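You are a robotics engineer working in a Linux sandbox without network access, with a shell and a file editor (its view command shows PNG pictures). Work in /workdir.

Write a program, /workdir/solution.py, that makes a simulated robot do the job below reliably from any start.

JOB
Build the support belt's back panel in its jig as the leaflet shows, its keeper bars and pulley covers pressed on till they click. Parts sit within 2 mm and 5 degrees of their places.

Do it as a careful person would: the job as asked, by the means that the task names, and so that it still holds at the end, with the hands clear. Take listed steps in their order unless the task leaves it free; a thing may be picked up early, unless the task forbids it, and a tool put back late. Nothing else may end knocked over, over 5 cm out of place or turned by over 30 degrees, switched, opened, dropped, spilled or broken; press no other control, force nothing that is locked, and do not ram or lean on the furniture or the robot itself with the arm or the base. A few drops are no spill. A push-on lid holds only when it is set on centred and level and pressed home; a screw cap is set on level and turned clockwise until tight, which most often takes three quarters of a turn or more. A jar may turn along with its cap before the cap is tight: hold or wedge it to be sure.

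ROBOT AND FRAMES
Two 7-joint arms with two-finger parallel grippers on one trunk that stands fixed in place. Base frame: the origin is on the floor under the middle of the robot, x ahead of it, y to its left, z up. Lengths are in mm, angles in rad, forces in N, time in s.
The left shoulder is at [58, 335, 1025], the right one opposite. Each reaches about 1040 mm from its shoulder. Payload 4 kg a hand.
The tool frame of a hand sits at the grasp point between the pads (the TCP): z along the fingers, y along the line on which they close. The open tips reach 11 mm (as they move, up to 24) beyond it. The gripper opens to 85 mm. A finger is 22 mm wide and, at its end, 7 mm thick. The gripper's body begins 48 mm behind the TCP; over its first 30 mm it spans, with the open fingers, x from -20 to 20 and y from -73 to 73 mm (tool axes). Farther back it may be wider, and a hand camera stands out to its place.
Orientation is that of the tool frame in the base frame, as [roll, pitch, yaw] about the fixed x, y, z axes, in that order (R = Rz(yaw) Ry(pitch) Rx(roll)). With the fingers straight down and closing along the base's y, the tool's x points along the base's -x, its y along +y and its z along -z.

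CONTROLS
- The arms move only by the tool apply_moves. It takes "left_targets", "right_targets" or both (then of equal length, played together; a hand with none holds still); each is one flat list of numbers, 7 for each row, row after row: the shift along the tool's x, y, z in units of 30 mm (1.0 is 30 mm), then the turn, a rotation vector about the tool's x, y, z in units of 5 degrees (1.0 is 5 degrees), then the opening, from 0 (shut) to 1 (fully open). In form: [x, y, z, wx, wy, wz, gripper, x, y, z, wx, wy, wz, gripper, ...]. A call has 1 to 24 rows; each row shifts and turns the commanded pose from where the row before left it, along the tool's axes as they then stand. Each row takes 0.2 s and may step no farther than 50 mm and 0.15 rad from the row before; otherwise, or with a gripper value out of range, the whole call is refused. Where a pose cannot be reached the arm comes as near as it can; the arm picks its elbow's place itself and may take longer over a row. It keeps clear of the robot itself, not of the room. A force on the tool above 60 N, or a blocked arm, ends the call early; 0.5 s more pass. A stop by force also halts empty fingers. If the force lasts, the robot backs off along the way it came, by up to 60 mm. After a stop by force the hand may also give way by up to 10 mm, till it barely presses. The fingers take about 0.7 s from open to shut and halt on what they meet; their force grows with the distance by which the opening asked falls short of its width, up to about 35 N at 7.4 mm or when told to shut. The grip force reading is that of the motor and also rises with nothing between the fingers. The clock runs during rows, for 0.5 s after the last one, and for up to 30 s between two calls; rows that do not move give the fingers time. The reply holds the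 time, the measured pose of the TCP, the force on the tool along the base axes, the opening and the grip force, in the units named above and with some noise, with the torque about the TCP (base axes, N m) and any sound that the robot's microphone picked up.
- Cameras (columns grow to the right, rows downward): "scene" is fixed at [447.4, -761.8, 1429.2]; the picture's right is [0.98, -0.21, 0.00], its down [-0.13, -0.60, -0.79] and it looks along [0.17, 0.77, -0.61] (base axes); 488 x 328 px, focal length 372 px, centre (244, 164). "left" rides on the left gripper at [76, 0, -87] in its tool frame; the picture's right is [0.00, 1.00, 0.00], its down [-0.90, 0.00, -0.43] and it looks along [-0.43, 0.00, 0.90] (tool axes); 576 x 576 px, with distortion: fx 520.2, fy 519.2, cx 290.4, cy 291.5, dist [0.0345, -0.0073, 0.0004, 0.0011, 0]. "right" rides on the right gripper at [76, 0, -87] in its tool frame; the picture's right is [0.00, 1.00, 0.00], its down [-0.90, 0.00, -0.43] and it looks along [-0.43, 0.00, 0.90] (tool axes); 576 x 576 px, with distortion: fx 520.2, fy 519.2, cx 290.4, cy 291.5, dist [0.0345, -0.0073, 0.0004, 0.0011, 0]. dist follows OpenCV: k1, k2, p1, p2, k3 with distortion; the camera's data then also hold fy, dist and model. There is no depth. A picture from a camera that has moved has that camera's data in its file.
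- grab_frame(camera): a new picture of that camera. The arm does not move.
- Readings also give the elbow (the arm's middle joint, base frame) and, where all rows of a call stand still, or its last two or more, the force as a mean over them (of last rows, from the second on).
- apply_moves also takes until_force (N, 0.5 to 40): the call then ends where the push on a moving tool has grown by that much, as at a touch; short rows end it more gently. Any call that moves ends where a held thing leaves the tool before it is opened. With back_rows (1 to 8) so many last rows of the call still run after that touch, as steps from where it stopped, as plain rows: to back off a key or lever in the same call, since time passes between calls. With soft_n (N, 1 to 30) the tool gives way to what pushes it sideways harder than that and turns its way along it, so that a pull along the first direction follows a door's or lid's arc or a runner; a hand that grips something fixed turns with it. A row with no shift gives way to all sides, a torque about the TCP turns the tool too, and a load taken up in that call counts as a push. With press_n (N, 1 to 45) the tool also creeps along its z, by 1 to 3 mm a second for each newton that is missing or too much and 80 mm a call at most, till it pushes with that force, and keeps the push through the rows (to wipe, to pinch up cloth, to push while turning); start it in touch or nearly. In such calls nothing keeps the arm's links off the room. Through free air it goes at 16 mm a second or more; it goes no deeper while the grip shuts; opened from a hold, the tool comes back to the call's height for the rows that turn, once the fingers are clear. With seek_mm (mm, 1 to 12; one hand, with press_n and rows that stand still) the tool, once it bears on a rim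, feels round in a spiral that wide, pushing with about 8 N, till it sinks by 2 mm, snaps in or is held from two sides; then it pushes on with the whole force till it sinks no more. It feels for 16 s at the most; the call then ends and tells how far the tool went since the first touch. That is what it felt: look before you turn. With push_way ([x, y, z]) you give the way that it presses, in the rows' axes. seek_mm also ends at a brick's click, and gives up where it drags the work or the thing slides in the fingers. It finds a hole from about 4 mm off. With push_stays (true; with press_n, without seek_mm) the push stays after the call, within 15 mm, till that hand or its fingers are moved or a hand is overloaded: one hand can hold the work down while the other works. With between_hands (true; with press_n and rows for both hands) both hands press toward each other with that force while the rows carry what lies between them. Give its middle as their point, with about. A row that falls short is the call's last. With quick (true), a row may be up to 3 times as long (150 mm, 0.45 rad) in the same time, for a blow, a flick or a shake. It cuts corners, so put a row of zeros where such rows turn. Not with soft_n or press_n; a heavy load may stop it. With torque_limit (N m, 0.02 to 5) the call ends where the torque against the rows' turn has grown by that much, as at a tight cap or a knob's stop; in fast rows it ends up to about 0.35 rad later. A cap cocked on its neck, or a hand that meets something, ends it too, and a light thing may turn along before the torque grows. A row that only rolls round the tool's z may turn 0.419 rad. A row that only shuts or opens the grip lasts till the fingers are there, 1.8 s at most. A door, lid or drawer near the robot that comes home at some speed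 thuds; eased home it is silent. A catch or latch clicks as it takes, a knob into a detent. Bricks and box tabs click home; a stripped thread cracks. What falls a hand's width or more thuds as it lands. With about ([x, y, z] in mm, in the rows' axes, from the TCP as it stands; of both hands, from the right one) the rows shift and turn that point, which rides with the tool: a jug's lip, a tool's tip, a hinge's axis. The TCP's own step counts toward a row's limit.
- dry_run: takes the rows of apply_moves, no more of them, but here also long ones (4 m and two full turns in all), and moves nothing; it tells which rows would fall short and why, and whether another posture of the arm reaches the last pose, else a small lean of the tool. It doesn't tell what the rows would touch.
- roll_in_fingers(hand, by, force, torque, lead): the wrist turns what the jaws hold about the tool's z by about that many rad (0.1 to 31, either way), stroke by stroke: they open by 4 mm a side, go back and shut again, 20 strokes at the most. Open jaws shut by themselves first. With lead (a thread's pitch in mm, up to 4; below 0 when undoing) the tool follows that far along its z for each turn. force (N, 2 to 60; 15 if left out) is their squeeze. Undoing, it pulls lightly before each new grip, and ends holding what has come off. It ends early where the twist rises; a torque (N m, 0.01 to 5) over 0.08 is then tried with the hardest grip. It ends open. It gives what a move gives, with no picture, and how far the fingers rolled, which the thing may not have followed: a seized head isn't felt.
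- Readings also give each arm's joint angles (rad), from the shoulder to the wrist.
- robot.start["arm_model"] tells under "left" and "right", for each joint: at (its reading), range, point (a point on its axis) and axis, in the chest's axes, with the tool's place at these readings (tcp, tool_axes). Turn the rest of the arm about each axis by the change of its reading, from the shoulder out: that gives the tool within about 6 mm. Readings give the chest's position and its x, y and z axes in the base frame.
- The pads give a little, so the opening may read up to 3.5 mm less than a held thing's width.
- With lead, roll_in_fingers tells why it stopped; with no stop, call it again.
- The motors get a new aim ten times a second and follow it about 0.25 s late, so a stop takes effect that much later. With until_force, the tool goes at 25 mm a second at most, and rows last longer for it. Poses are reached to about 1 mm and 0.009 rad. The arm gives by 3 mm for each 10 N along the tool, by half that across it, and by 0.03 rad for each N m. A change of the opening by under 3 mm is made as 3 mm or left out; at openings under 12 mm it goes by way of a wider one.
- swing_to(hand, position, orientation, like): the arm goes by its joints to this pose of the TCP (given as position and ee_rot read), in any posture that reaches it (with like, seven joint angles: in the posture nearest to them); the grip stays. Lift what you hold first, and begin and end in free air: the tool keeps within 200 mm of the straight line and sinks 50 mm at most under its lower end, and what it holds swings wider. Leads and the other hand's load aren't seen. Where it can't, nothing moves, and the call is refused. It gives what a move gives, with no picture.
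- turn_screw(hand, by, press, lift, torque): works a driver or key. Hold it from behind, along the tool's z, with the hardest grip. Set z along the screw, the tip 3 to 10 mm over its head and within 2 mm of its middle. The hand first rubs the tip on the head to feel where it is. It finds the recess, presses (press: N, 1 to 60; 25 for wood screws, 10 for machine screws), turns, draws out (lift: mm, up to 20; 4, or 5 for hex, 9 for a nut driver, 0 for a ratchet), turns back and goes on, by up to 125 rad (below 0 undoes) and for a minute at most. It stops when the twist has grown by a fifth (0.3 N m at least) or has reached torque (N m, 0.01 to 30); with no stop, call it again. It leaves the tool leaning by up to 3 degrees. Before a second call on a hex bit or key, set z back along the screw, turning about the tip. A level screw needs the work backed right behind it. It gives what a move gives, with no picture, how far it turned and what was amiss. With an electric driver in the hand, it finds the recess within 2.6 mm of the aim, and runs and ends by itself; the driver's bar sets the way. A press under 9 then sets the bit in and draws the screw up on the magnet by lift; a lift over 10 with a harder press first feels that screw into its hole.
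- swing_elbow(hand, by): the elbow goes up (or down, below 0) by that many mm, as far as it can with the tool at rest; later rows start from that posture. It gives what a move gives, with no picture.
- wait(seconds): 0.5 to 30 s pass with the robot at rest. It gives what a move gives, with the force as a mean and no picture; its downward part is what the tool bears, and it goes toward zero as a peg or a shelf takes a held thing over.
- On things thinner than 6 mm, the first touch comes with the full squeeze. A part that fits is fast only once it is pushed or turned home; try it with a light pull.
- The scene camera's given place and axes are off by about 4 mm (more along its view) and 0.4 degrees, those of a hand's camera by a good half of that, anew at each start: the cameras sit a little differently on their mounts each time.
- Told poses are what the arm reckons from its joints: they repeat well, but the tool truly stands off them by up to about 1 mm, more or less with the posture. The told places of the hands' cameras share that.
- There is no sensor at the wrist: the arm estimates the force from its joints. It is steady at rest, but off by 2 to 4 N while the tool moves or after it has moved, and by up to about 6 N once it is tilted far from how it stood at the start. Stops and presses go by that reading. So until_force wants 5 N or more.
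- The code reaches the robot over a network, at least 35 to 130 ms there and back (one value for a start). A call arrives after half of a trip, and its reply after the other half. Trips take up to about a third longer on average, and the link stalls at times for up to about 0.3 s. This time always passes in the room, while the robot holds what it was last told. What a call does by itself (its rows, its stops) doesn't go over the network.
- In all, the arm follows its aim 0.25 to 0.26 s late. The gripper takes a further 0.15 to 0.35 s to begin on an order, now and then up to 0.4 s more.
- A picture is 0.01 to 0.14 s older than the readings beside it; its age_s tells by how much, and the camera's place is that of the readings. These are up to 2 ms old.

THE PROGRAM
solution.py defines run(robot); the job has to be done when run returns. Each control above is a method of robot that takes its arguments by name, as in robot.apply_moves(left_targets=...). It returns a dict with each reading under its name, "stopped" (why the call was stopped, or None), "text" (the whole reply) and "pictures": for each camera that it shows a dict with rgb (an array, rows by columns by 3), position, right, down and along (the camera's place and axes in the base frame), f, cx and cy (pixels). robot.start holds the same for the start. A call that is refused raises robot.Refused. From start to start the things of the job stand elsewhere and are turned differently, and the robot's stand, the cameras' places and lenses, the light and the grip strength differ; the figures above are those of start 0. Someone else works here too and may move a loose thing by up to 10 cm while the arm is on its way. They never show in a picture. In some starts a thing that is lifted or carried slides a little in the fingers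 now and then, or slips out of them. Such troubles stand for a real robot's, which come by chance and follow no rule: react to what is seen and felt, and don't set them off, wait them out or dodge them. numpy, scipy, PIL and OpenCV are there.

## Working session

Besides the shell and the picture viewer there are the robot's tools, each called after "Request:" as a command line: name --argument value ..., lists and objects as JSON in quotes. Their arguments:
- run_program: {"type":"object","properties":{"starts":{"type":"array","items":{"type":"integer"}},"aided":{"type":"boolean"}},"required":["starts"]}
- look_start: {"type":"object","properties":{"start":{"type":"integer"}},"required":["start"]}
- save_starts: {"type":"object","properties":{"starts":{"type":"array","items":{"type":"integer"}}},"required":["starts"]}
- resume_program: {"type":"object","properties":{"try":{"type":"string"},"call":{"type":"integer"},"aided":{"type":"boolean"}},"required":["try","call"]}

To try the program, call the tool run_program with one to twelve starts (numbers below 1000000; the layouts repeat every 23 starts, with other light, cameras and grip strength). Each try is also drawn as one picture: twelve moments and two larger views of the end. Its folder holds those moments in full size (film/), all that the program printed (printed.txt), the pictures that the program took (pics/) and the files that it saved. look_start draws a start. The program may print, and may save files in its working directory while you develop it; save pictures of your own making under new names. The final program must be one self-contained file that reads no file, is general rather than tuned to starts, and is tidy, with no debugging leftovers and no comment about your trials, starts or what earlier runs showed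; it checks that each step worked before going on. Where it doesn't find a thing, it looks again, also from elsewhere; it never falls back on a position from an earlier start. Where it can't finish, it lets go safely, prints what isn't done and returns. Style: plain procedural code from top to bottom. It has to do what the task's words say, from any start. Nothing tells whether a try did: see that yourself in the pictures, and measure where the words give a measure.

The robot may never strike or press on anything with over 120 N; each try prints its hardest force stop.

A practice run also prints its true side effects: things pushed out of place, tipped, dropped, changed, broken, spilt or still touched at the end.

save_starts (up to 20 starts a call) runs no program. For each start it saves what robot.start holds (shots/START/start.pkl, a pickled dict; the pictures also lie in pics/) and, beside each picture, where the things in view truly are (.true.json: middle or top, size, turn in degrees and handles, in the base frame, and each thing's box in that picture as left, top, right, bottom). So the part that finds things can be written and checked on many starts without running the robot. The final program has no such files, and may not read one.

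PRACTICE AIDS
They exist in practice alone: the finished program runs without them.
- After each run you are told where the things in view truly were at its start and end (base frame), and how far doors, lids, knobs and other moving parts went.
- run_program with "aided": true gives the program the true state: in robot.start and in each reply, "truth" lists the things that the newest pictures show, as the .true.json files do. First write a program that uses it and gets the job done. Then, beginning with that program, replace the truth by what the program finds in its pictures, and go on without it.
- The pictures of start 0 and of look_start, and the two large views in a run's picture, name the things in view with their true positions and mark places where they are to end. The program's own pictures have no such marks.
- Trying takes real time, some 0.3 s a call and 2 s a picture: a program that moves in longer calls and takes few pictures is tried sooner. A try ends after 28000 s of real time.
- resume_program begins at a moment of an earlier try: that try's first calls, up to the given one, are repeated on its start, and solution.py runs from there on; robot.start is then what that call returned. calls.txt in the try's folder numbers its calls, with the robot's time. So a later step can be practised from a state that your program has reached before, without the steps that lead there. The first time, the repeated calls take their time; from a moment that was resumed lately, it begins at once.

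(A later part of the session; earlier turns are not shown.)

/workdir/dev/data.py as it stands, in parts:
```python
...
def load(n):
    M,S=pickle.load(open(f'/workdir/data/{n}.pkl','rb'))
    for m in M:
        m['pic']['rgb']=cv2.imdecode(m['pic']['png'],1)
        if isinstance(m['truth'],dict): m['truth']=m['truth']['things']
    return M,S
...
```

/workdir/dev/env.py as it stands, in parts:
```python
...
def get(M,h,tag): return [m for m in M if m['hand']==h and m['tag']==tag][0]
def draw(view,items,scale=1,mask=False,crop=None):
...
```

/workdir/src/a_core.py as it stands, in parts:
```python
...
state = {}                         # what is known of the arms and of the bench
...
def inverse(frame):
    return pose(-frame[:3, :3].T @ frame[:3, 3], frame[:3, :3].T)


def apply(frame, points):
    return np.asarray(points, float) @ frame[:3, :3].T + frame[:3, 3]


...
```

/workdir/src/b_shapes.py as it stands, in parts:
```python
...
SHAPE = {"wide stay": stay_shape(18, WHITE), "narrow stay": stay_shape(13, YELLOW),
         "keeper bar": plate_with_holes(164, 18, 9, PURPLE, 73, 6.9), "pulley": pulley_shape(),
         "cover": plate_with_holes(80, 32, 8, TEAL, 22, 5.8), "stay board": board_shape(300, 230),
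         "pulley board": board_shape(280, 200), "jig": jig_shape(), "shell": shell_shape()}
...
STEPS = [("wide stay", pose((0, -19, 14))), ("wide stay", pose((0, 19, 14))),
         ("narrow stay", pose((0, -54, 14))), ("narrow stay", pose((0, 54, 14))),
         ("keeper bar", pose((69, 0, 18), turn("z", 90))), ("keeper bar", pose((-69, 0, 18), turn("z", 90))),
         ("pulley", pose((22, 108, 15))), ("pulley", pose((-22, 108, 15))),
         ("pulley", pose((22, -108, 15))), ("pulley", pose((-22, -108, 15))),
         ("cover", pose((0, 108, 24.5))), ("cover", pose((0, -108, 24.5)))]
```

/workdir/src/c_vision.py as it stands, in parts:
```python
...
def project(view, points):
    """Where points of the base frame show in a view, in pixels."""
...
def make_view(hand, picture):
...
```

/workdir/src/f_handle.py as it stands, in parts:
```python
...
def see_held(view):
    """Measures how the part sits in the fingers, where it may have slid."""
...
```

```bash
cd /workdir && grep -v "survey\|  sees" runs/011_start0/log.txt | cut -c1-150 | head -75; cat dev/data.py; cat > dev/r1.py <<'EOF'
from env import *
import pickle
def load_run(name):
    M=pickle.load(open(f'/workdir/runs/{name}/meta.pkl','rb'))
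    if isinstance(M,tuple): M=M[0]
    state.clear(); state.update(left={},right={},done=[],clicked=False)
    return M
def at(M,i):
    m=M[i]; h=m['hand']; p=dict(m['pic'])
    if 'png' in p: p['rgb']=cv2.imdecode(p['png'],1)
    state[h].update(tool=m['tool'],gap=m['gap'],mount=m['mount'],mount_error=m['mount_error'],jig=m['jig'],table=m['table'],held=m['held'] and dict(m['held']),things=m['things'])
    if m.get('board') is not None: state[h]['board']=m['board']
    state['done']=STEPS[:m['done']]
    return make_view(h,p)
def save(name,ims,cols):
    h=max(i.shape[0] for i in ims); w=max(i.shape[1] for i in ims)
    rows=(len(ims)+cols-1)//cols
    S=np.zeros((rows*h,cols*w,3),np.uint8)
    for k,i in enumerate(ims): S[k//cols*h:k//cols*h+i.shape[0],k%cols*w:k%cols*w+i.shape[1]]=i
    cv2.imwrite(name,S[...,::-1])
EOF
cat > dev/r2.py <<'EOF'
from r1 import *
M=load_run('011_start0')
ims=[]
for i in (216,226,231,186):
    v=at(M,i); held=state[v['hand']]['held']
    g=v['tool']@held['pose']
    ims.append(draw(v,[(SHAPE[held['kind']],g)],scale=2 if i>200 else 1,crop=576))
    see_held(v)
    ims.append(draw(v,[(SHAPE[held['kind']],v['tool']@held['pose'])],scale=2 if i>200 else 1,crop=576))
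save('/tmp/a.png',ims,4)
EOF
cd dev && python r2.py
```

```text
  31.7 #6 calibrate right [719.06   3.76 740.5 ] 0.90 [ 0.63  0.62 -9.43 -0.    0.   -0.  ]
  37.2 #6   move right [723.3 -24.6 779.5] off [ 0.22 -0.22  6.07] stopped in row 9 (right hand): the force on the tool changed by as much as was aske
  37.2 #6 touch -0.94 [-0.6  0.5 -0.1]
  38.3 #6 pressed -1.07 739.43 [ 0.1 -0.1  7.5]
  39.6 #6   move right [721.1 -25.4 813.7] off [-1.9 -1.  -6.8] 
  39.6 #6 calibrate right [719.09   3.76 739.46] [ 0.62  0.68 -8.41 -0.    0.   -0.  ]
  61.6 #12 calibrate left [720.23   5.59 737.48] 0.81 [-1.46  0.52  3.43  0.    0.   -0.  ]
  66.2 #12   move left [724.3  34.  779.8] off [0.04 0.22 9.4 ] stopped in row 7 (left hand): the force on the tool changed by as much as was asked; t
  66.2 #12 touch 2.39 [ 1.3 -1.7  2.3]
  67.3 #12 pressed 2.37 739.85 [ 1.3 -0.9  6. ]
  68.7 #12   move left [723.3  34.6 812.7] off [-0.9   0.3  -4.78] 
  68.7 #12 calibrate left [720.11   5.58 739.79] [-1.57  0.37  1.13  0.    0.   -0.  ]
  68.7 #12 ===== wide stay [  0. -19.  14.]
  79.8 #15 part [615.13 310.23 747.85] 3.39 0.00 (0.33 True 30 [ 0.42 -0.   -0.91 -3.85  0.   33.5 ])
  82.5 #16 hover [0.09 0.28 0.02] [-0.08 -0.02 -0.11] 0.72
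  87.0 #16 gripped 18.00 [0.83 0.01 0.34] [ 1.5 -0.8  1.9]
  92.7 #17 held [-1.33 -0.73  0.28] [ 0.   -2.84  0.18] 0.89 SLID from 0.81
  92.7 #17 shell [720.51   6.39 739.29] -0.06 [ 0.4   0.82 -0.5 ]
  94.8 #18 held [ 0.37 -0.01  0.01] [-0.09 -0.26 -0.01] 0.94 
  94.8 #18 shell [720.14   5.35 739.61] -0.06 [-0.37 -1.05  0.32]
  97.5 #18   move left [720.6 -13.2 792.3] off [ 0.68 -0.27  5.56] stopped in row 7 (left hand): the force on the tool changed by as much as was asked
  97.5 #18 insert wide stay 0 short 5.1 [ 0.68 -0.27] [ 0.5 -0.4  0.3]
  98.4 #19 held [ 0.41 -0.02 -0.02] [-0.15 -2.55 -0.05] 0.92 SLID from 0.86
  98.4 #19 shell [720.42   5.59 740.18] -0.06 [0.28 0.24 0.57]
 100.6 #19   move left [721.7 -12.5 792.2] off [0.44 0.28 4.88] stopped in row 7 (left hand): the force on the tool changed by as much as was asked; t
 100.6 #19 insert wide stay 1 short 4.4 [0.44 0.28] [0.6 0.1 0.2]
 101.5 #20 held [ 0.66 -0.01 -0.13] [-0.02 -2.22 -0.03] 0.92 SLID from 0.86
 101.5 #20 shell [720.36   5.62 740.09] -0.08 [-0.06  0.03 -0.09]
 103.6 #20   move left [722.4 -13.8 792.5] off [ 0.53 -0.72  5.17] stopped in row 7 (left hand): the force on the tool changed by as much as was asked
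 103.6 #20 insert wide stay 2 short 4.7 [ 0.56 -1.07] [1.1 0.2 0.9]
 104.5 #21 held [ 0.94  0.05 -0.15] [ 0.23 -0.34  0.05] 0.88 
 104.5 #21 shell [720.48   5.69 740.24] -0.06 [0.12 0.07 0.15]
 106.5 #21   move left [722.3 -12.9 792.1] off [ 0.86 -0.59  4.48] 
 106.5 #21 insert wide stay 3 short 4.0 [ 1.08 -0.32] [1.  0.2 5.9]
 107.5 #21   move left [720.7 -12.5 792.5] off [-0.52  0.08 -2.62] 
 107.5 #22 held [ 0.11  0.03 -0.11] [ 0.16 -0.3  -0.01] 0.86 
 107.5 #22 shell [720.32   5.58 740.32] 0.01 [-0.16 -0.12  0.08]
 109.3 #22   move left [719.9 -12.8 792.3] off [-0.56 -0.07  4.5 ] stopped in row 5 (left hand): the force on the tool changed by as much as was asked
 109.3 #22 insert wide stay 4 short 4.0 [-1.25 -0.17] [ 1.3 -0.2  2.1]
 110.3 #23 held [-0.27 -0.09  0.22] [-0.53 -1.97 -0.1 ] 0.91 SLID from 0.85
 110.3 #23 shell [720.3    5.29 740.03] 0.04 [-0.02 -0.29 -0.29]
 112.6 #23   move left [723.7 -13.7 792.4] off [ 0.55 -0.16  5.16] stopped in row 8 (left hand): the force on the tool changed by as much as was asked
 112.6 #23 insert wide stay 5 short 4.7 [ 1.12 -0.56] [0.3 0.5 0.8]
 113.5 #24 held [ 0.46 -0.03 -0.04] [-0.03 -1.99 -0.05] 0.90 SLID from 0.84
 113.5 #24 shell [720.4    5.53 740.06] -0.03 [0.09 0.24 0.03]
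 115.7 #24   move left [723.4 -12.2 792.4] off [ 0.19 -0.    5.16] stopped in row 7 (left hand): the force on the tool changed by as much as was asked
 115.7 #24 insert wide stay 6 short 4.7 [0.04 0.68] [ 0.4 -1.5  1.6]
 116.6 #25 held [ 0.66  0.02 -0.09] [ 0.12 -0.41 -0.05] 0.89 
 116.6 #25 shell [720.54   5.48 739.99] -0.04 [ 0.14 -0.05 -0.07]
 118.7 #25   move left [723.2 -13.7 792.4] off [ 0.46 -0.21  5.16] stopped in row 7 (left hand): the force on the tool changed by as much as was asked
 118.7 #25 insert wide stay 7 short 4.7 [ 0.1  -0.81] [ 0.5 -0.9  1.5]
 119.8 #25 lay down [581.9    6.41 740.65] 0.00
 142.2 #28 part [581.6    6.71 739.85] -89.89 0.00 (0.60 True 30 [ 0.42 -0.   -0.91 -3.85  0.   33.5 ])
 145.7 #29 hover [-0.68 -0.14 -0.07] [ 0.03 -0.    0.06] 0.82
 150.3 #29 gripped 18.00 [-0.05 -0.03 -0.06] [ 1.4 -1.1  2. ]
 156.4 #30 held [ 0.43 -0.76  0.52] [-0.38 -2.5  -0.23] 0.87 SLID from 0.81
 156.4 #30 shell [720.02   5.43 739.96] -0.17 [-0.52 -0.06 -0.03]
 158.5 #31 held [-0.   -0.01  0.04] [-0.04 -0.07 -0.01] 0.91 
 158.5 #31 shell [720.29   5.51 740.05] -0.01 [0.27 0.08 0.08]
 160.9 #31   move left [717.9 -12.7 791.6] off [0.34 0.27 5.  ] stopped in row 7 (left hand): the force on the tool changed by as much as was asked; t
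 160.9 #31 insert wide stay 0 short 4.5 [0.34 0.27] [-0.1 -0.2  1.4]
 161.8 #32 held [ 0.66 -0.01  0.15] [ 0.   -2.67 -0.03] 0.89 SLID from 0.84
 161.8 #32 shell [720.34   5.13 740.31] -0.04 [ 0.05 -0.38  0.26]
 163.8 #32   move left [718.6 -13.5 791.8] off [ 0.13 -0.18  4.95] stopped in row 6 (left hand): the force on the tool changed by as much as was asked
 163.8 #32 insert wide stay 1 short 4.5 [ 0.13 -0.18] [0.2 0.3 0.4]
 164.7 #33 held [0.62 0.   0.06] [ 0.02 -2.65 -0.04] 0.88 SLID from 0.83
 164.7 #33 shell [720.42   5.2  740.33] -0.07 [0.07 0.07 0.02]
 166.9 #33   move left [720.3 -13.8 789.8] off [ 0.87 -0.2   2.92] stopped in row 7 (left hand): the force on the tool changed by as much as was asked
 166.9 #33 insert wide stay 2 short 2.4 [ 0.89 -0.54] [-0.2 -0.1  2. ]
 167.9 #34 held [ 1.32  0.04 -0.22] [ 0.16 -3.77  0.13] 0.94 SLID from 0.80
 167.9 #34 shell [720.48   5.82 740.11] -0.15 [ 0.07  0.62 -0.22]
 170.0 #34   move left [720.5 -12.8 792.1] off [-0.06 -0.49  5.15] stopped in row 7 (left hand): the force on the tool changed by as much as was asked
 170.0 #34 insert wide stay 3 short 4.6 [ 0.16 -0.22] [1.7 0.2 1.6]
 171.0 #35 held [ 0.71  0.02 -0.22] [ 0.16 -0.3   0.06] 0.85 
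 171.0 #35 shell [720.67   5.64 739.77] -0.16 [ 0.18 -0.18 -0.34]
import pickle, cv2, numpy as np
def load(n):
    M,S=pickle.load(open(f'/workdir/data/{n}.pkl','rb'))
    for m in M:
        m['pic']['rgb']=cv2.imdecode(m['pic']['png'],1)
        if isinstance(m['truth'],dict): m['truth']=m['truth']['things']
    return M,S
def sheet(ims,path,cols=4,size=None):
    if size: ims=[cv2.resize(i,(size,int(size*i.shape[0]/i.shape[1])),interpolation=cv2.INTER_AREA) for i in ims]
    h=max(i.shape[0] for i in ims); w=max(i.shape[1] for i in ims)
    rows=(len(ims)+cols-1)//cols
    S=np.zeros((rows*h,cols*w,3),np.uint8)
    for k,i in enumerate(ims):
        S[k//cols*h:k//cols*h+i.shape[0],k%cols*w:k%cols*w+i.shape[1]]=i
    cv2.imwrite(path,S[...,::-1])
```

View /tmp/a.png

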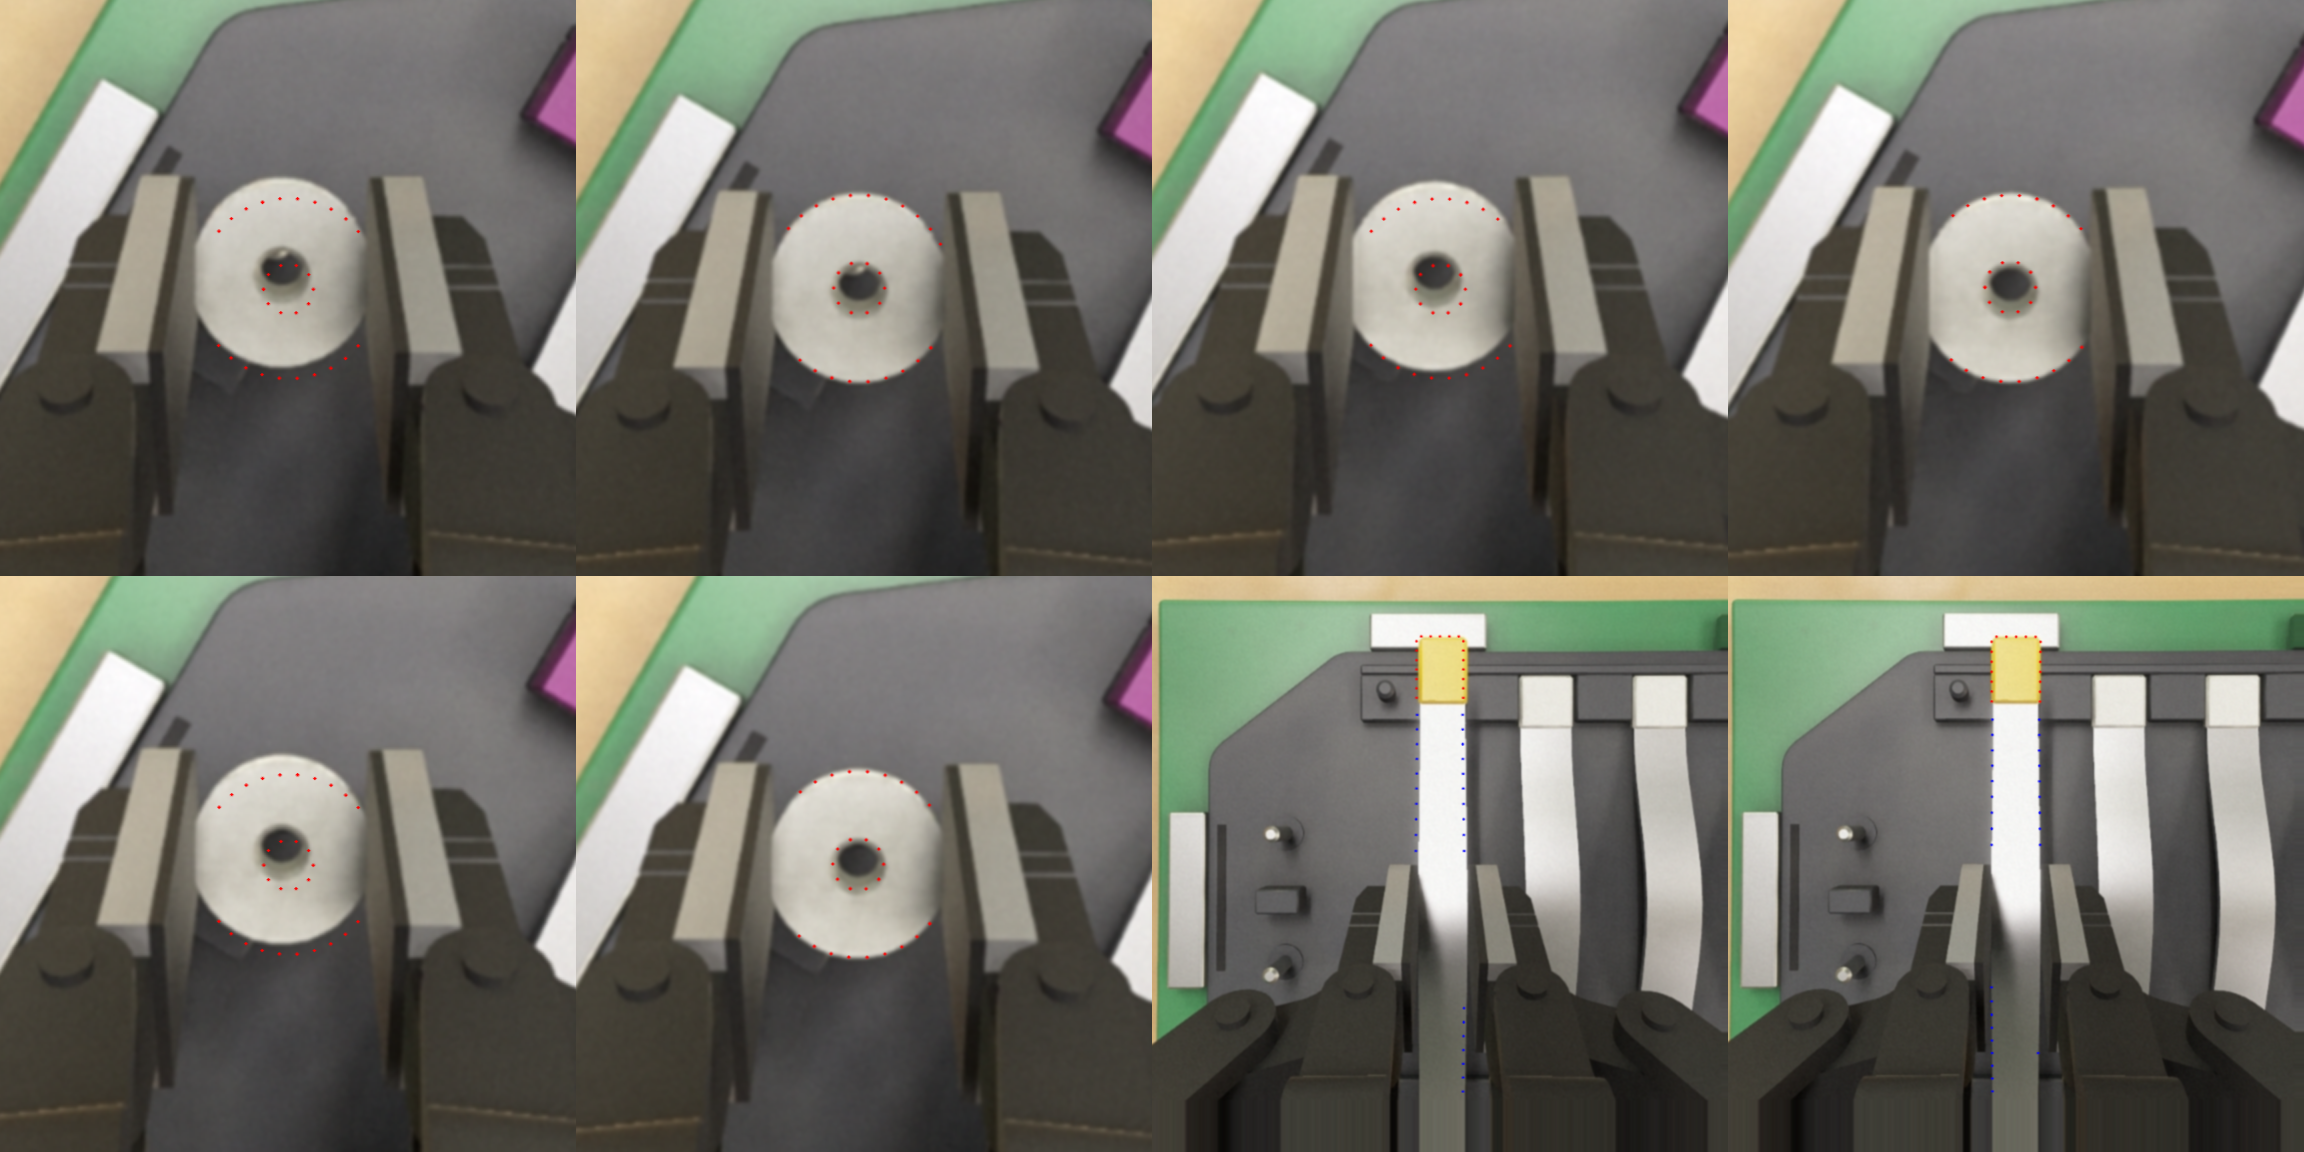

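```bash
cd /workdir && cat dev/exp1.py; cat dev/base.py; ls runs/010_start0; cat runs/010_start0/printed.txt | cut -c1-220 | head -70
```

```text
import pickle
META=[]
def snap(hand,tag):
    r=state['robot'].grab_frame(camera=hand); p=dict(r['pictures'][hand]); p['png']=cv2.imencode('.png',p.pop('rgb'))[1]
    t=r.get('truth')
    if isinstance(t,dict): t=t['things']
    META.append(dict(tag=tag,hand=hand,pic=p,tool=state[hand]['tool'],gap=state[hand]['gap'],truth=t))
    return t
def park(hand): return pose([540,SIDE[hand]*450,980],leaning(0,25))
def tip_pose(point,axes,gap):
    L=finger_length(gap)
    low=min((axes@np.array([a,0,L]))[2] for a in (-11,11))
    c=axes@np.array([0,0,L-4]); 
    return pose([point[0]-c[0],point[1]-c[1],point[2]-low],axes)
def show(tag,r,hand):
    a=state[hand]; extra=[l for l in r['text'].split('\n') if not l.startswith(('left_','right_','chest','clock','truth'))]
    print(tag,np.round(a['tool'][:3,3],1),np.round(a['force'],1),round(a['gap'],1),r[hand+'_grip_force'],r['stopped'],' | '.join(extra)[:300])
def transfer(hand,src,zsup,axes,w,dst,dz,axes2,tag,depth=1.5):
    g=tip_pose(np.r_[src[:2],zsup+depth],axes,w)
    move(hand,shifted(g,UP*60),gap=w+14); snap(hand,tag+' above')
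    r=move(hand,g,step=15); 
    r=move(hand,gap=0,rest=4); show(tag+' grip',r,hand); snap(hand,tag+' grip')
    p=tip_pose(np.r_[dst[:2],dz+depth],axes2,w)
    move(hand,shifted(g,UP*50),step=20); move(hand,shifted(p,UP*50)); r=move(hand,shifted(p,UP*22)); show(tag+' hover',r,hand); snap(hand,tag+' hover')
    r=move(hand,shifted(p,-UP*2),step=5,until_force=6); show(tag+' down (aim z %.1f)'%p[2,3],r,hand); snap(hand,tag+' down')
    return p
def release(hand,w,tag):
    r=move(hand,gap=w+8,rest=3); show(tag+' open',r,hand); move(hand,shifted(state[hand]['aim'],UP*60),step=15); t=snap(hand,tag+' after')
    print('   ',[(k['name'],k['centre'],k['yaw'],k['tilt']) for k in t if abs(k['centre'][1]-5)<140 and k['name'].split()[-1] in (tag.split()[0],'jig')])
def run(robot):
    wake(robot)
    for h in SIDE: move(h,park(h))
    J=np.array([720,5,0.])
    h='left'
    for c,a,w,y in (((615,310),3,17,-19),((621,396),4,17,19),((618,258),3,12,-54),((612,364),3,12,54)):
        transfer(h,np.array(c),748,leaning(a,25),w,J+[0,y,0],754,leaning(0,25),'stay %d'%y,depth=5); release(h,w,'stay %d'%y)
    p=transfer(h,np.array([733,345]),748,leaning(-87,30),18,J+[-69,0,0],758,leaning(-90,30),'bar near')
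    r=move(h,press_n=15,push_way=[float(v) for v in p[:3,:3].T@-UP],rest=5); show('press15',r,h)
    r=move(h,press_n=35,push_way=[float(v) for v in p[:3,:3].T@-UP],rest=5); show('press35',r,h)
    release(h,18,'bar near')
    move(h,park(h))
    h='right'
    for c,d in (((595,-308),(22,-108)),((577,-254),(-22,-108))):
        transfer(h,np.array(c),748,leaning(0,25),24,J+[*d,0],755,leaning(0,25),'pulley %d'%d[0]); release(h,24,'pulley %d'%d[0])
    t=snap(h,'x'); move(h,viewpoint(h,np.array([674,-243,750.]),300)); t=snap(h,'x')
    k=min((k for k in t if 'cover' in k['name']),key=lambda k:k['centre'][0]); print(k)
    p=transfer(h,np.array(k['centre']),748,leaning(wrapped(k['yaw']+90,180),25),32,J+[0,-108,0],764,leaning(0,25),'cover')
    r=move(h,press_n=15,push_way=[float(v) for v in p[:3,:3].T@-UP],rest=5); show('press15',r,h)
    r=move(h,press_n=35,push_way=[float(v) for v in p[:3,:3].T@-UP],rest=5); show('press35',r,h)
    release(h,32,'cover')
    move(h,park(h))
    pickle.dump((META,{}),open('meta.pkl','wb'))
import numpy as np, pickle
from scipy.spatial.transform import Rotation as Rot
CAM_P=np.array([76.,0,-87]); 
def pose(r,h): return np.array(r[h+'_position'],float), Rot.from_euler('xyz',r[h+'_ee_rot']).as_matrix()
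def down(yaw=0,pitch=0,roll=0):
    return Rot.from_euler('z',yaw,degrees=True).as_matrix()@Rot.from_euler('y',-pitch,degrees=True).as_matrix()@Rot.from_euler('x',roll,degrees=True).as_matrix()@np.diag([-1.,1,-1])
S={'pics':{}}
def move(robot,h,p,R,g=1.0,step=40,hold=0,**kw):
    p=np.array(p,float)
    p0,R0=pose(S['r'],h)
    rv=Rot.from_matrix(R0.T@R).as_rotvec()
    n=int(max(1,np.ceil(np.linalg.norm(p-p0)/step),np.ceil(np.linalg.norm(rv)/0.14)))
    rows=[];Rc=R0
    for i in range(n):
        rows.append(list(Rc.T@(p-p0)/n/30)+list(np.degrees(rv/n)/5)+[g]); Rc=Rc@Rot.from_rotvec(rv/n).as_matrix()
    rows+=[[0]*6+[g]]*hold
    for i in range(0,len(rows),24):
        S['r']=robot.apply_moves(**{h+'_targets':[float(v) for r in rows[i:i+24] for v in r]},**kw)
    rep(h,p,R,'move')
    return S['r']
def rep(h,p,R,tag):
    p1,R1=pose(S['r'],h)
    print(tag,h,np.round(p,1),'err',np.round(p1-p,1),np.round(np.degrees(Rot.from_matrix(R1@R.T).as_rotvec()),2),S['r']['stopped'],S['r']['clock'],'F',S['r'][h+'_force'],'gap',S['r'][h+'_finger_gap'],'q',S['r'][h+'_joint angles'])
def look(robot,h,target,dist,yaw,pitch,name,roll=0,g=1.0):
    R=down(yaw,pitch,roll)
    along=R@np.array([-0.43,0,0.903])
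    c=np.array(target,float)-along*dist
    move(robot,h,c-R@CAM_P,R,hold=2,g=g)
    snap(robot,h,name)
def snap(robot,h,name):
    r=robot.grab_frame(camera=h)
    S['pics'][name]=dict(r['pictures'][h]); S['pics'][name]['reading']={k:v for k,v in r.items() if k not in('pictures',)}; S['pics'][name]['last']={k:v for k,v in S['r'].items() if k not in('pictures',)}
calls.txt
film
film.png
meta.pkl
pics
printed.txt
solution.py
stay -19 grip [606.4 310.  779.8] [1.3 0.  0.6] 18.0 34.3 None left joints allow a turn about the tool's z of: [4.538, -4.363]
stay -19 hover [711.7 -14.8 807.8] [1.  1.5 0.6] 18.0 35.0 None left joints allow a turn about the tool's z of: [4.189, -2.967]
stay -19 down (aim z 785.5) [712.2 -15.7 789.8] [1.3 0.1 1.5] 18.0 34.6 stopped in row 6 (left hand): the force on the tool changed by as much as was asked; the commanded pose now lies on the row's line, as far along as 
stay -19 open [712.2 -15.7 789.8] [1.3 0.3 0.9] 25.2 0.1 None left joints allow a turn about the tool's z of: [4.189, -2.967]
    [('wide stay', [721.0, -15.0, 766.0], -90.0, 0), ('panel jig', [720.0, 5.0, 748.0], -90.0, 0)]
stay 19 grip [612.8 395.  780.1] [1.6 0.3 3.5] 18.0 35.1 None left joints allow a turn about the tool's z of: [4.363, -4.538]
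stay 19 hover [711.7  24.7 806.9] [0.7 1.2 0.8] 18.0 33.8 None left joints allow a turn about the tool's z of: [4.189, -3.142]
stay 19 down (aim z 785.5) [712.2  23.3 786. ] [-0.5  0.7  4.3] 18.0 34.2 None left joints allow a turn about the tool's z of: [4.189, -3.142]
stay 19 open [711.6  23.5 783.8] [0.3 0.7 1.4] 25.2 0.0 None left joints allow a turn about the tool's z of: [4.189, -3.142]
    [('wide stay', [720.0, 23.0, 761.0], -90.0, 0), ('wide stay', [721.0, -15.0, 766.0], -90.0, 0), ('panel jig', [720.0, 5.0, 748.0], -90.0, 0)]
stay -54 grip [609.7 258.7 779.6] [ 2.1 -0.3 -0.1] 0.0 26.2 None left joints allow a turn about the tool's z of: [4.538, -4.014]
stay -54 hover [712.4 -48.9 806.7] [ 0.4 -0.7  0.3] 0.0 26.0 None left joints allow a turn about the tool's z of: [4.189, -2.967]
stay -54 down (aim z 785.6) [711.4 -48.6 783.6] [0.4 0.2 1.6] 0.0 26.2 None left joints allow a turn about the tool's z of: [4.189, -2.967]
stay -54 open [711.4 -48.5 784.4] [0.5 0.2 1. ] 19.9 0.0 None left joints allow a turn about the tool's z of: [4.189, -2.967]
    [('wide stay', [720.0, 23.0, 761.0], -90.0, 0), ('wide stay', [721.0, -15.0, 766.0], -90.0, 0), ('panel jig', [720.0, 5.0, 748.0], -90.0, 0)]
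stay 54 grip [603.1 364.  780.3] [0.  0.7 1.3] 12.7 35.1 None left joints allow a turn about the tool's z of: [4.538, -4.538]
stay 54 hover [711.2  59.5 807.6] [1.3 0.1 1.4] 12.7 34.7 None left joints allow a turn about the tool's z of: [4.189, -3.316]
stay 54 down (aim z 785.6) [712.3  59.1 788.4] [1. 1. 2.] 12.7 34.8 stopped in row 6 (left hand): the force on the tool changed by as much as was asked; the commanded pose now lies on the row's line, as far along as the 
stay 54 open [712.3  59.1 788.4] [1.1 1.  1.3] 19.9 0.1 None left joints allow a turn about the tool's z of: [4.189, -3.316]
    [('wide stay', [720.0, 23.0, 761.0], -90.0, 0), ('wide stay', [721.0, -15.0, 766.0], -90.0, 0), ('narrow stay', [721.0, 59.0, 764.0], -90.0, 3), ('panel jig', [720.0, 5.0, 748.0], -90.0, 0)]
bar near grip [732.1 354.6 776.6] [ 2.  -0.2  0.7] 18.0 34.8 None left joints allow a turn about the tool's z of: [1.396, -5.061]
bar near hover [650.9  15.8 808.7] [0.2 0.1 0.5] 18.0 34.7 None left joints allow a turn about the tool's z of: [2.269, -4.887]
bar near down (aim z 785.9) [651.5  15.  789.9] [1.2 1.  1.5] 18.0 34.5 stopped in row 6 (left hand): the force on the tool changed by as much as was asked; the commanded pose now lies on the row's line, as far along as 
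press15 [651.7  14.6 789.4] [-4.   4.2 15.2] 18.0 34.8 None left joints allow a turn about the tool's z of: [2.269, -5.061]
press35 [651.9  13.9 787.3] [-11.    8.1  33.9] 18.0 34.7 None left joints allow a turn about the tool's z of: [2.269, -5.061]
bar near open [651.8  14.1 787.8] [1.  0.3 0.1] 25.7 0.0 None left joints allow a turn about the tool's z of: [2.269, -4.887]
    [('keeper bar', [652.0, 4.0, 766.0], -90.0, 2), ('panel jig', [720.0, 5.0, 748.0], -90.0, 0)]
pulley 22 grip [ 586.2 -307.7  776.3] [ 0.6 -0.6 -1.2] 24.0 35.2 None right joints allow a turn about the tool's z of: [4.538, -4.712]
pulley 22 hover [ 733.2 -103.3  804.8] [ 2.7  0.  -1.8] 24.0 34.7 None right joints allow a turn about the tool's z of: [3.316, -4.189]
pulley 22 down (aim z 782.8) [ 733.8 -102.8  783. ] [ 1.5 -1.8 -0.4] 24.0 35.2 stopped in row 6 (right hand): the force on the tool changed by as much as was asked; the commanded pose now lies on the row's line, as far a
pulley 22 open [ 733.8 -102.8  783. ] [ 1.6 -1.8 -1.1] 32.4 0.1 None right joints allow a turn about the tool's z of: [3.316, -4.189]
    [('lace pulley', [743.0, -103.0, 759.0], -140.0, 0), ('panel jig', [720.0, 5.0, 748.0], -90.0, 0)]
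pulley -22 grip [ 568.5 -253.9  775.6] [ 0.3  0.6 -0.1] 24.0 34.8 None right joints allow a turn about the tool's z of: [4.363, -4.887]
pulley -22 hover [ 690.5 -103.7  805. ] [ 1.5  1.  -0.9] 24.0 34.7 None right joints allow a turn about the tool's z of: [3.491, -4.363]
pulley -22 down (aim z 782.8) [ 689.8 -102.9  782.4] [ 0.7 -1.1  2.2] 24.0 35.2 None right joints allow a turn about the tool's z of: [3.491, -4.363]
pulley -22 open [ 689.7 -102.9  781.4] [ 1.1 -0.1 -1.3] 32.9 0.1 None right joints allow a turn about the tool's z of: [3.491, -4.363]
    [('lace pulley', [698.0, -103.0, 759.0], -136.0, 0), ('lace pulley', [743.0, -103.0, 759.0], -140.0, 0), ('panel jig', [720.0, 5.0, 748.0], -90.0, 0)]
{'name': 'pulley cover', 'centre': [674.0, -248.0, 752.0], 'size': [32.0, 80.0, 8.0], 'yaw': -79.0, 'tilt': 0, 'foot_top_z': [748.0, 756.0]}
cover grip [ 666.4 -249.8  776.2] [1.5 1.6 2.8] 31.9 35.0 None right joints allow a turn about the tool's z of: [4.189, -4.014]
cover hover [ 711.2 -103.6  812.2] [ 1.4 -0.6 -1.8] 31.9 34.9 None right joints allow a turn about the tool's z of: [3.491, -4.189]
cover down (aim z 791.3) [ 711.8 -102.9  797. ] [ 1.3  0.8 -3.1] 31.9 34.7 stopped in row 5 (right hand): the force on the tool changed by as much as was asked; the commanded pose now lies on the row's line, as far along
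press15 [ 713.  -103.8  792.9] [-8.  -3.4 15. ] 31.9 35.0 None right joints allow a turn about the tool's z of: [3.491, -4.189]
press35 [ 714.4 -103.7  788.9] [-13.3  -6.5  33.2] 31.9 34.9 None right joints allow a turn about the tool's z of: [3.491, -4.363]
cover open [ 714.4 -104.   789.1] [ 0.6  0.4 -1.1] 39.6 0.0 None right joints allow a turn about the tool's z of: [3.491, -4.189]
    [('pulley cover', [721.0, -104.0, 769.0], -90.0, 0), ('panel jig', [720.0, 5.0, 748.0], -90.0, 0)]
```

```bash
cd /workdir && cat > dev/r3.py <<'EOF'
from r1 import *
M=load_run('010_start0')
for i,m in enumerate(M):
    tag=m['tag']; name=tag.split()[0]
    if tag.split()[-1] in('grip','hover','down'):
        c=[k for k in m['truth'] if name in k['name'] and 'board' not in k['name']]
        if not c: print(i,tag,'none'); continue
        k=min(c,key=lambda k:np.linalg.norm(np.array(k['centre'])-m['tool'][:3,3]))
        d=np.array(k['centre'])-m['tool'][:3,3]
        print(i,tag,d,apply(inverse(m['tool']),k['centre']),k['tilt'],k['size'],k.get('foot_top_z'),m['gap'])
ims=[]
for i,m in enumerate(M):
    if m['tag'].startswith('pulley') and m['tag'].split()[-1] in('grip','hover','down'):
        im=cv2.imdecode(m['pic']['png'],1)
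        ims.append(cv2.resize(im[280:520,170:410],None,fx=2.5,fy=2.5,interpolation=cv2.INTER_CUBIC))
save('/tmp/a.png',ims,3)
EOF
cd dev && python r3.py
```

```text
1 stay -19 grip [  8.6   1.  -24.8] [-2.64 -0.55 26.13] 0 [18.0, 150.0, 15.0] [748.0, 763.0] 18.0
2 stay -19 hover [  8.3  -0.2 -23.8] [-2.63  0.18 25.07] 0 [18.0, 150.0, 15.0] [776.0, 791.0] 18.0
3 stay -19 down [  8.8   0.7 -23.8] [-2.2  -0.72 25.28] 0 [18.0, 150.0, 15.0] [758.0, 773.0] 18.0
6 stay 19 grip [  8.2   1.  -25.1] [-3.28 -0.54 26.21] 0 [18.0, 150.0, 15.0] [748.0, 763.0] 18.0
7 stay 19 hover [  8.3   0.3 -24.9] [-3.02 -0.23 26.07] 1 [18.0, 150.0, 15.0] [774.0, 790.0] 18.0
8 stay 19 down [  7.8  -0.3 -25. ] [-3.54  0.28 25.95] 0 [18.0, 150.0, 15.0] [754.0, 769.0] 18.0
11 stay -54 grip [ 17.3  53.3 -24.6] [  7.64 -52.28  30.89] 0 [13.0, 150.0, 15.0] [748.0, 763.0] 0.0
12 stay -54 hover [  8.6  33.9 -40.7] [ -9.47 -33.88  40.52] 0 [18.0, 150.0, 15.0] [758.0, 773.0] 0.0
13 stay -54 down [  9.6  33.6 -17.6] [  1.23 -33.59  20.02] 0 [18.0, 150.0, 15.0] [758.0, 773.0] 0.0
16 stay 54 grip [  7.9   1.  -25.3] [-3.43 -0.64 26.29] 0 [13.0, 150.0, 15.0] [748.0, 763.0] 12.7
17 stay 54 hover [  8.8   0.5 -24.6] [-2.36 -0.53 26.02] 0 [13.0, 150.0, 15.0] [775.0, 790.0] 12.7
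18 stay 54 down [  8.7  -0.1 -24.4] [-2.52  0.04 25.78] 2 [13.0, 150.0, 15.0] [754.0, 774.0] 12.7
21 bar near grip [  0.9  -9.6 -23.6] [-3.42 -0.4  25.26] 0 [164.0, 18.0, 9.0] [748.0, 757.0] 18.0
22 bar near hover [  0.1  -9.8 -24.7] [-3.85 -0.16 26.29] 0 [164.0, 18.0, 9.0] [780.0, 789.0] 18.0
23 bar near down [  0.5 -10.  -23.9] [-3.43 -0.49 25.68] 2 [164.0, 18.0, 9.0] [759.0, 773.0] 18.0
26 pulley 22 grip [  8.8  -0.3 -23.3] [-1.86  0.28 24.84] 0 [24.0, 24.0, 9.0] [748.0, 757.0] 24.0
27 pulley 22 hover [  8.8   0.3 -23.8] [-2.07 -0.32 25.29] 0 [24.0, 24.0, 9.0] [777.0, 786.0] 24.0
28 pulley 22 down [  9.2  -0.2 -23. ] [-1.37  0.18 24.73] 0 [24.0, 24.0, 9.0] [755.0, 764.0] 24.0
31 pulley -22 grip [  8.5  -0.1 -22.6] [-1.84  0.08 24.08] 0 [24.0, 24.0, 9.0] [748.0, 757.0] 24.0
32 pulley -22 hover [  8.5   0.7 -23. ] [-2.06 -0.73 24.43] 0 [24.0, 24.0, 9.0] [777.0, 786.0] 24.0
33 pulley -22 down [  8.2  -0.1 -23.4] [-2.5   0.07 24.67] 0 [24.0, 24.0, 9.0] [755.0, 764.0] 24.0
38 cover grip [  7.6   1.8 -24.2] [-3.07 -0.28 25.24] 0 [32.0, 80.0, 8.0] [748.0, 756.0] 31.9
39 cover hover [  7.8  -0.4 -24.2] [-3.15  0.37 25.23] 0 [32.0, 80.0, 8.0] [784.0, 792.0] 31.9
40 cover down [  7.2  -0.1 -24. ] [-3.59 -0.07 24.8 ] 1 [32.0, 80.0, 8.0] [769.0, 777.0] 31.9
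```

View /tmp/a.png

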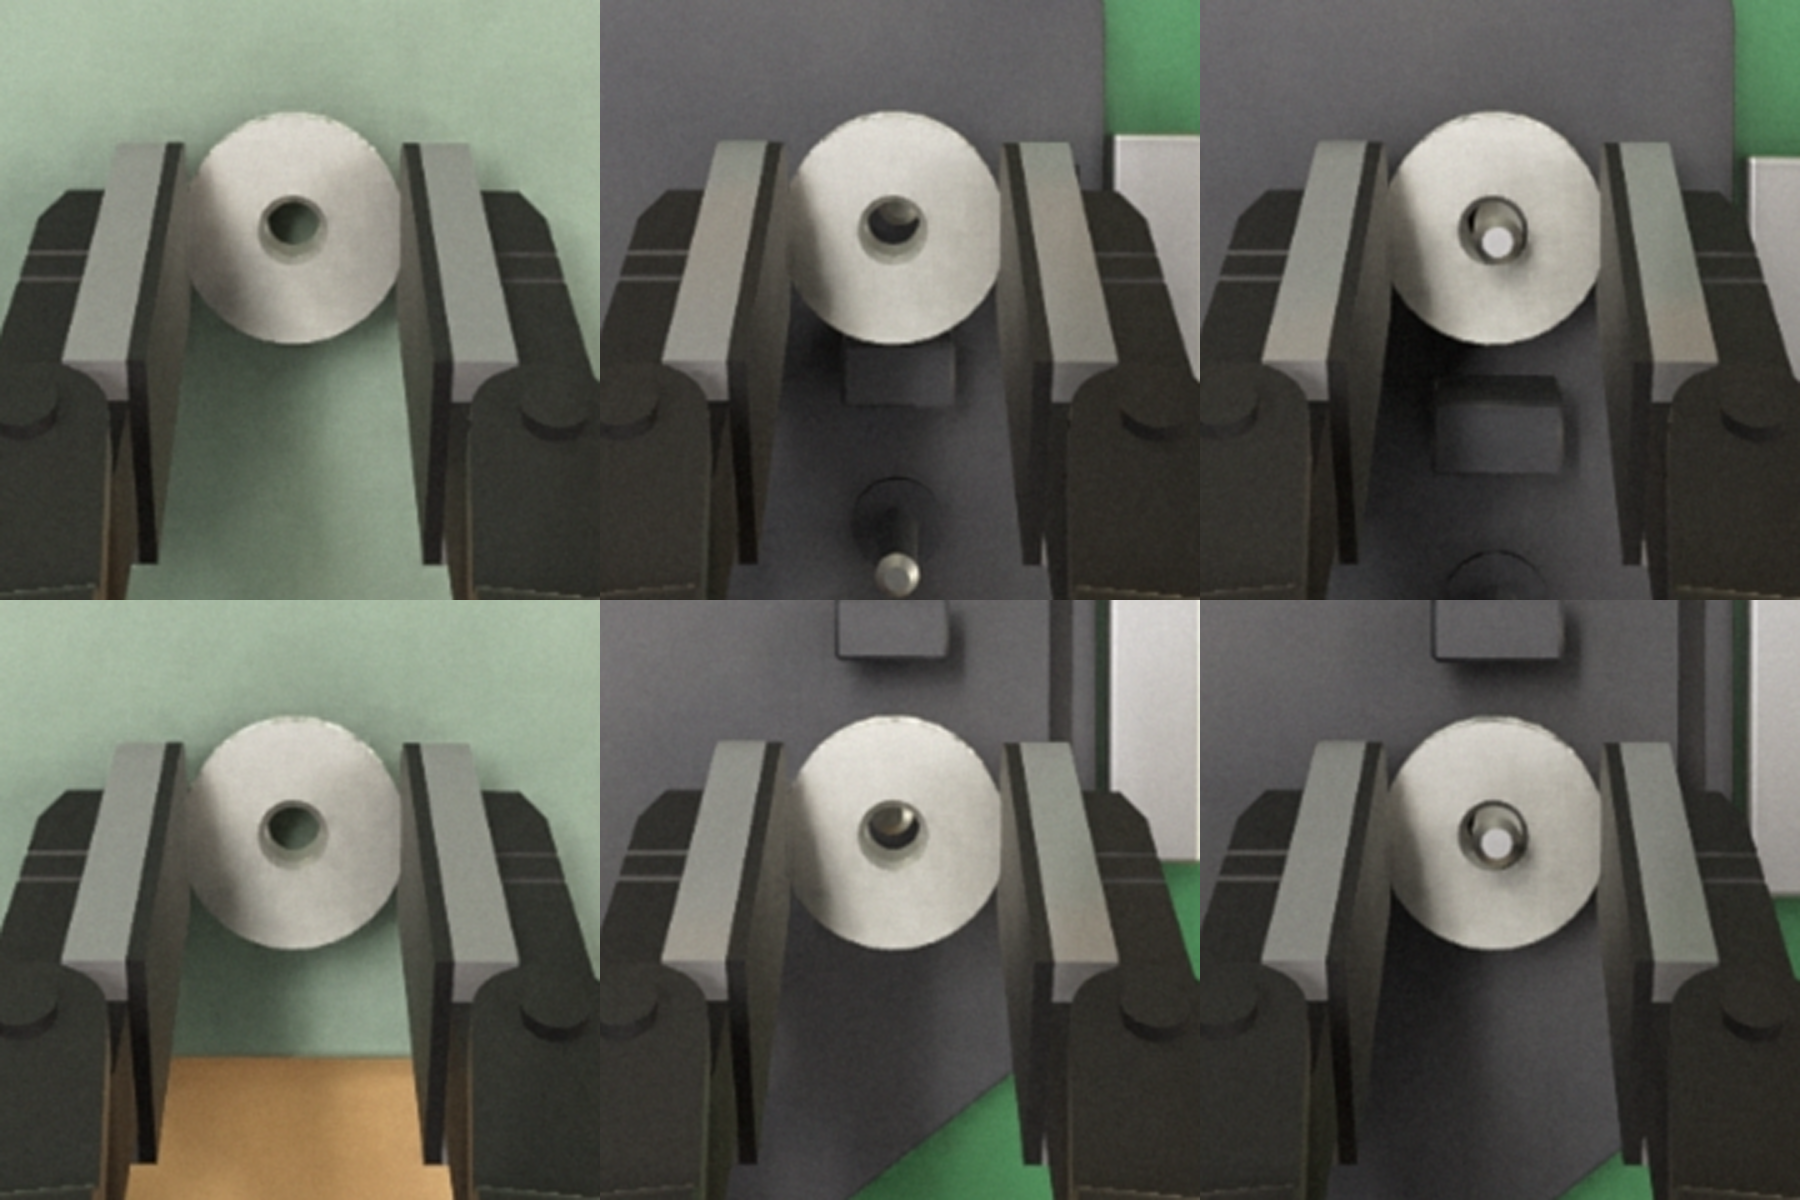

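```bash
cd /workdir && head -90 runs/011_start0/calls.txt | cut -c1-150; cat > dev/r4.py <<'EOF'
from r1 import *
M=load_run('011_start0')
ims=[]
for i in (18,20,193,194):
    v=at(M,i)
    J=state['left']['jig']
    c=project(v,apply(J,(70,-19 if i<100 else 36,16)))
    im=cv2.imdecode(M[i]['pic']['png'],1)
    ims.append(cv2.resize(cv2.getRectSubPix(im,(240,140),tuple(map(float,c))),None,fx=4,fy=4,interpolation=cv2.INTER_CUBIC))
save('/tmp/a.png',ims,2)
EOF
cd dev && python r4.py
```

```text
1 5.4 s apply_moves
2 6.5 s apply_moves
3 11.8 s apply_moves
4 13.0 s apply_moves
5 13.7 s apply_moves
6 17.0 s apply_moves
7 17.0 s grab_frame
8 19.6 s apply_moves
9 19.6 s grab_frame
10 22.4 s apply_moves
11 22.4 s grab_frame
12 25.6 s apply_moves
13 25.6 s grab_frame
14 28.9 s apply_moves
15 28.9 s grab_frame
16 31.7 s apply_moves
17 31.7 s grab_frame
18 33.5 s apply_moves
19 34.6 s apply_moves
20 37.2 s apply_moves
21 38.3 s apply_moves
22 39.6 s apply_moves
23 43.0 s apply_moves
24 43.8 s apply_moves
25 47.1 s apply_moves
26 47.1 s grab_frame
27 49.6 s apply_moves
28 49.6 s grab_frame
29 52.4 s apply_moves
30 52.4 s grab_frame
31 55.6 s apply_moves
32 55.6 s grab_frame
33 58.8 s apply_moves
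34 58.8 s grab_frame
35 61.6 s apply_moves
36 61.6 s grab_frame
37 63.1 s apply_moves
38 64.3 s apply_moves
39 66.2 s apply_moves
40 67.3 s apply_moves
41 68.7 s apply_moves
42 72.0 s apply_moves
43 72.1 s grab_frame
44 78.5 s apply_moves
45 78.5 s grab_frame
46 79.8 s apply_moves
47 79.8 s grab_frame
48 82.5 s apply_moves
49 82.6 s grab_frame
50 83.5 s apply_moves
51 85.5 s apply_moves
52 87.0 s apply_moves
53 88.8 s apply_moves
54 92.7 s apply_moves
55 92.7 s grab_frame
56 94.8 s apply_moves
57 94.8 s grab_frame
58 97.5 s apply_moves
59 98.4 s apply_moves
60 98.4 s grab_frame
61 100.6 s apply_moves
62 101.5 s apply_moves
63 101.6 s grab_frame
64 103.6 s apply_moves
65 104.5 s apply_moves
66 104.6 s grab_frame
67 106.5 s apply_moves
68 107.5 s apply_moves
69 107.5 s grab_frame
70 109.3 s apply_moves
71 110.3 s apply_moves
72 110.3 s grab_frame
73 112.6 s apply_moves
74 113.5 s apply_moves
75 113.6 s grab_frame
76 115.7 s apply_moves
77 116.6 s apply_moves
78 116.6 s grab_frame
79 118.7 s apply_moves
80 119.8 s apply_moves
81 123.9 s apply_moves
82 125.1 s apply_moves
83 127.0 s apply_moves
84 128.6 s apply_moves
85 129.5 s apply_moves
86 130.8 s apply_moves
87 134.6 s apply_moves
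88 134.6 s grab_frame
89 140.9 s apply_moves
90 140.9 s grab_frame
```

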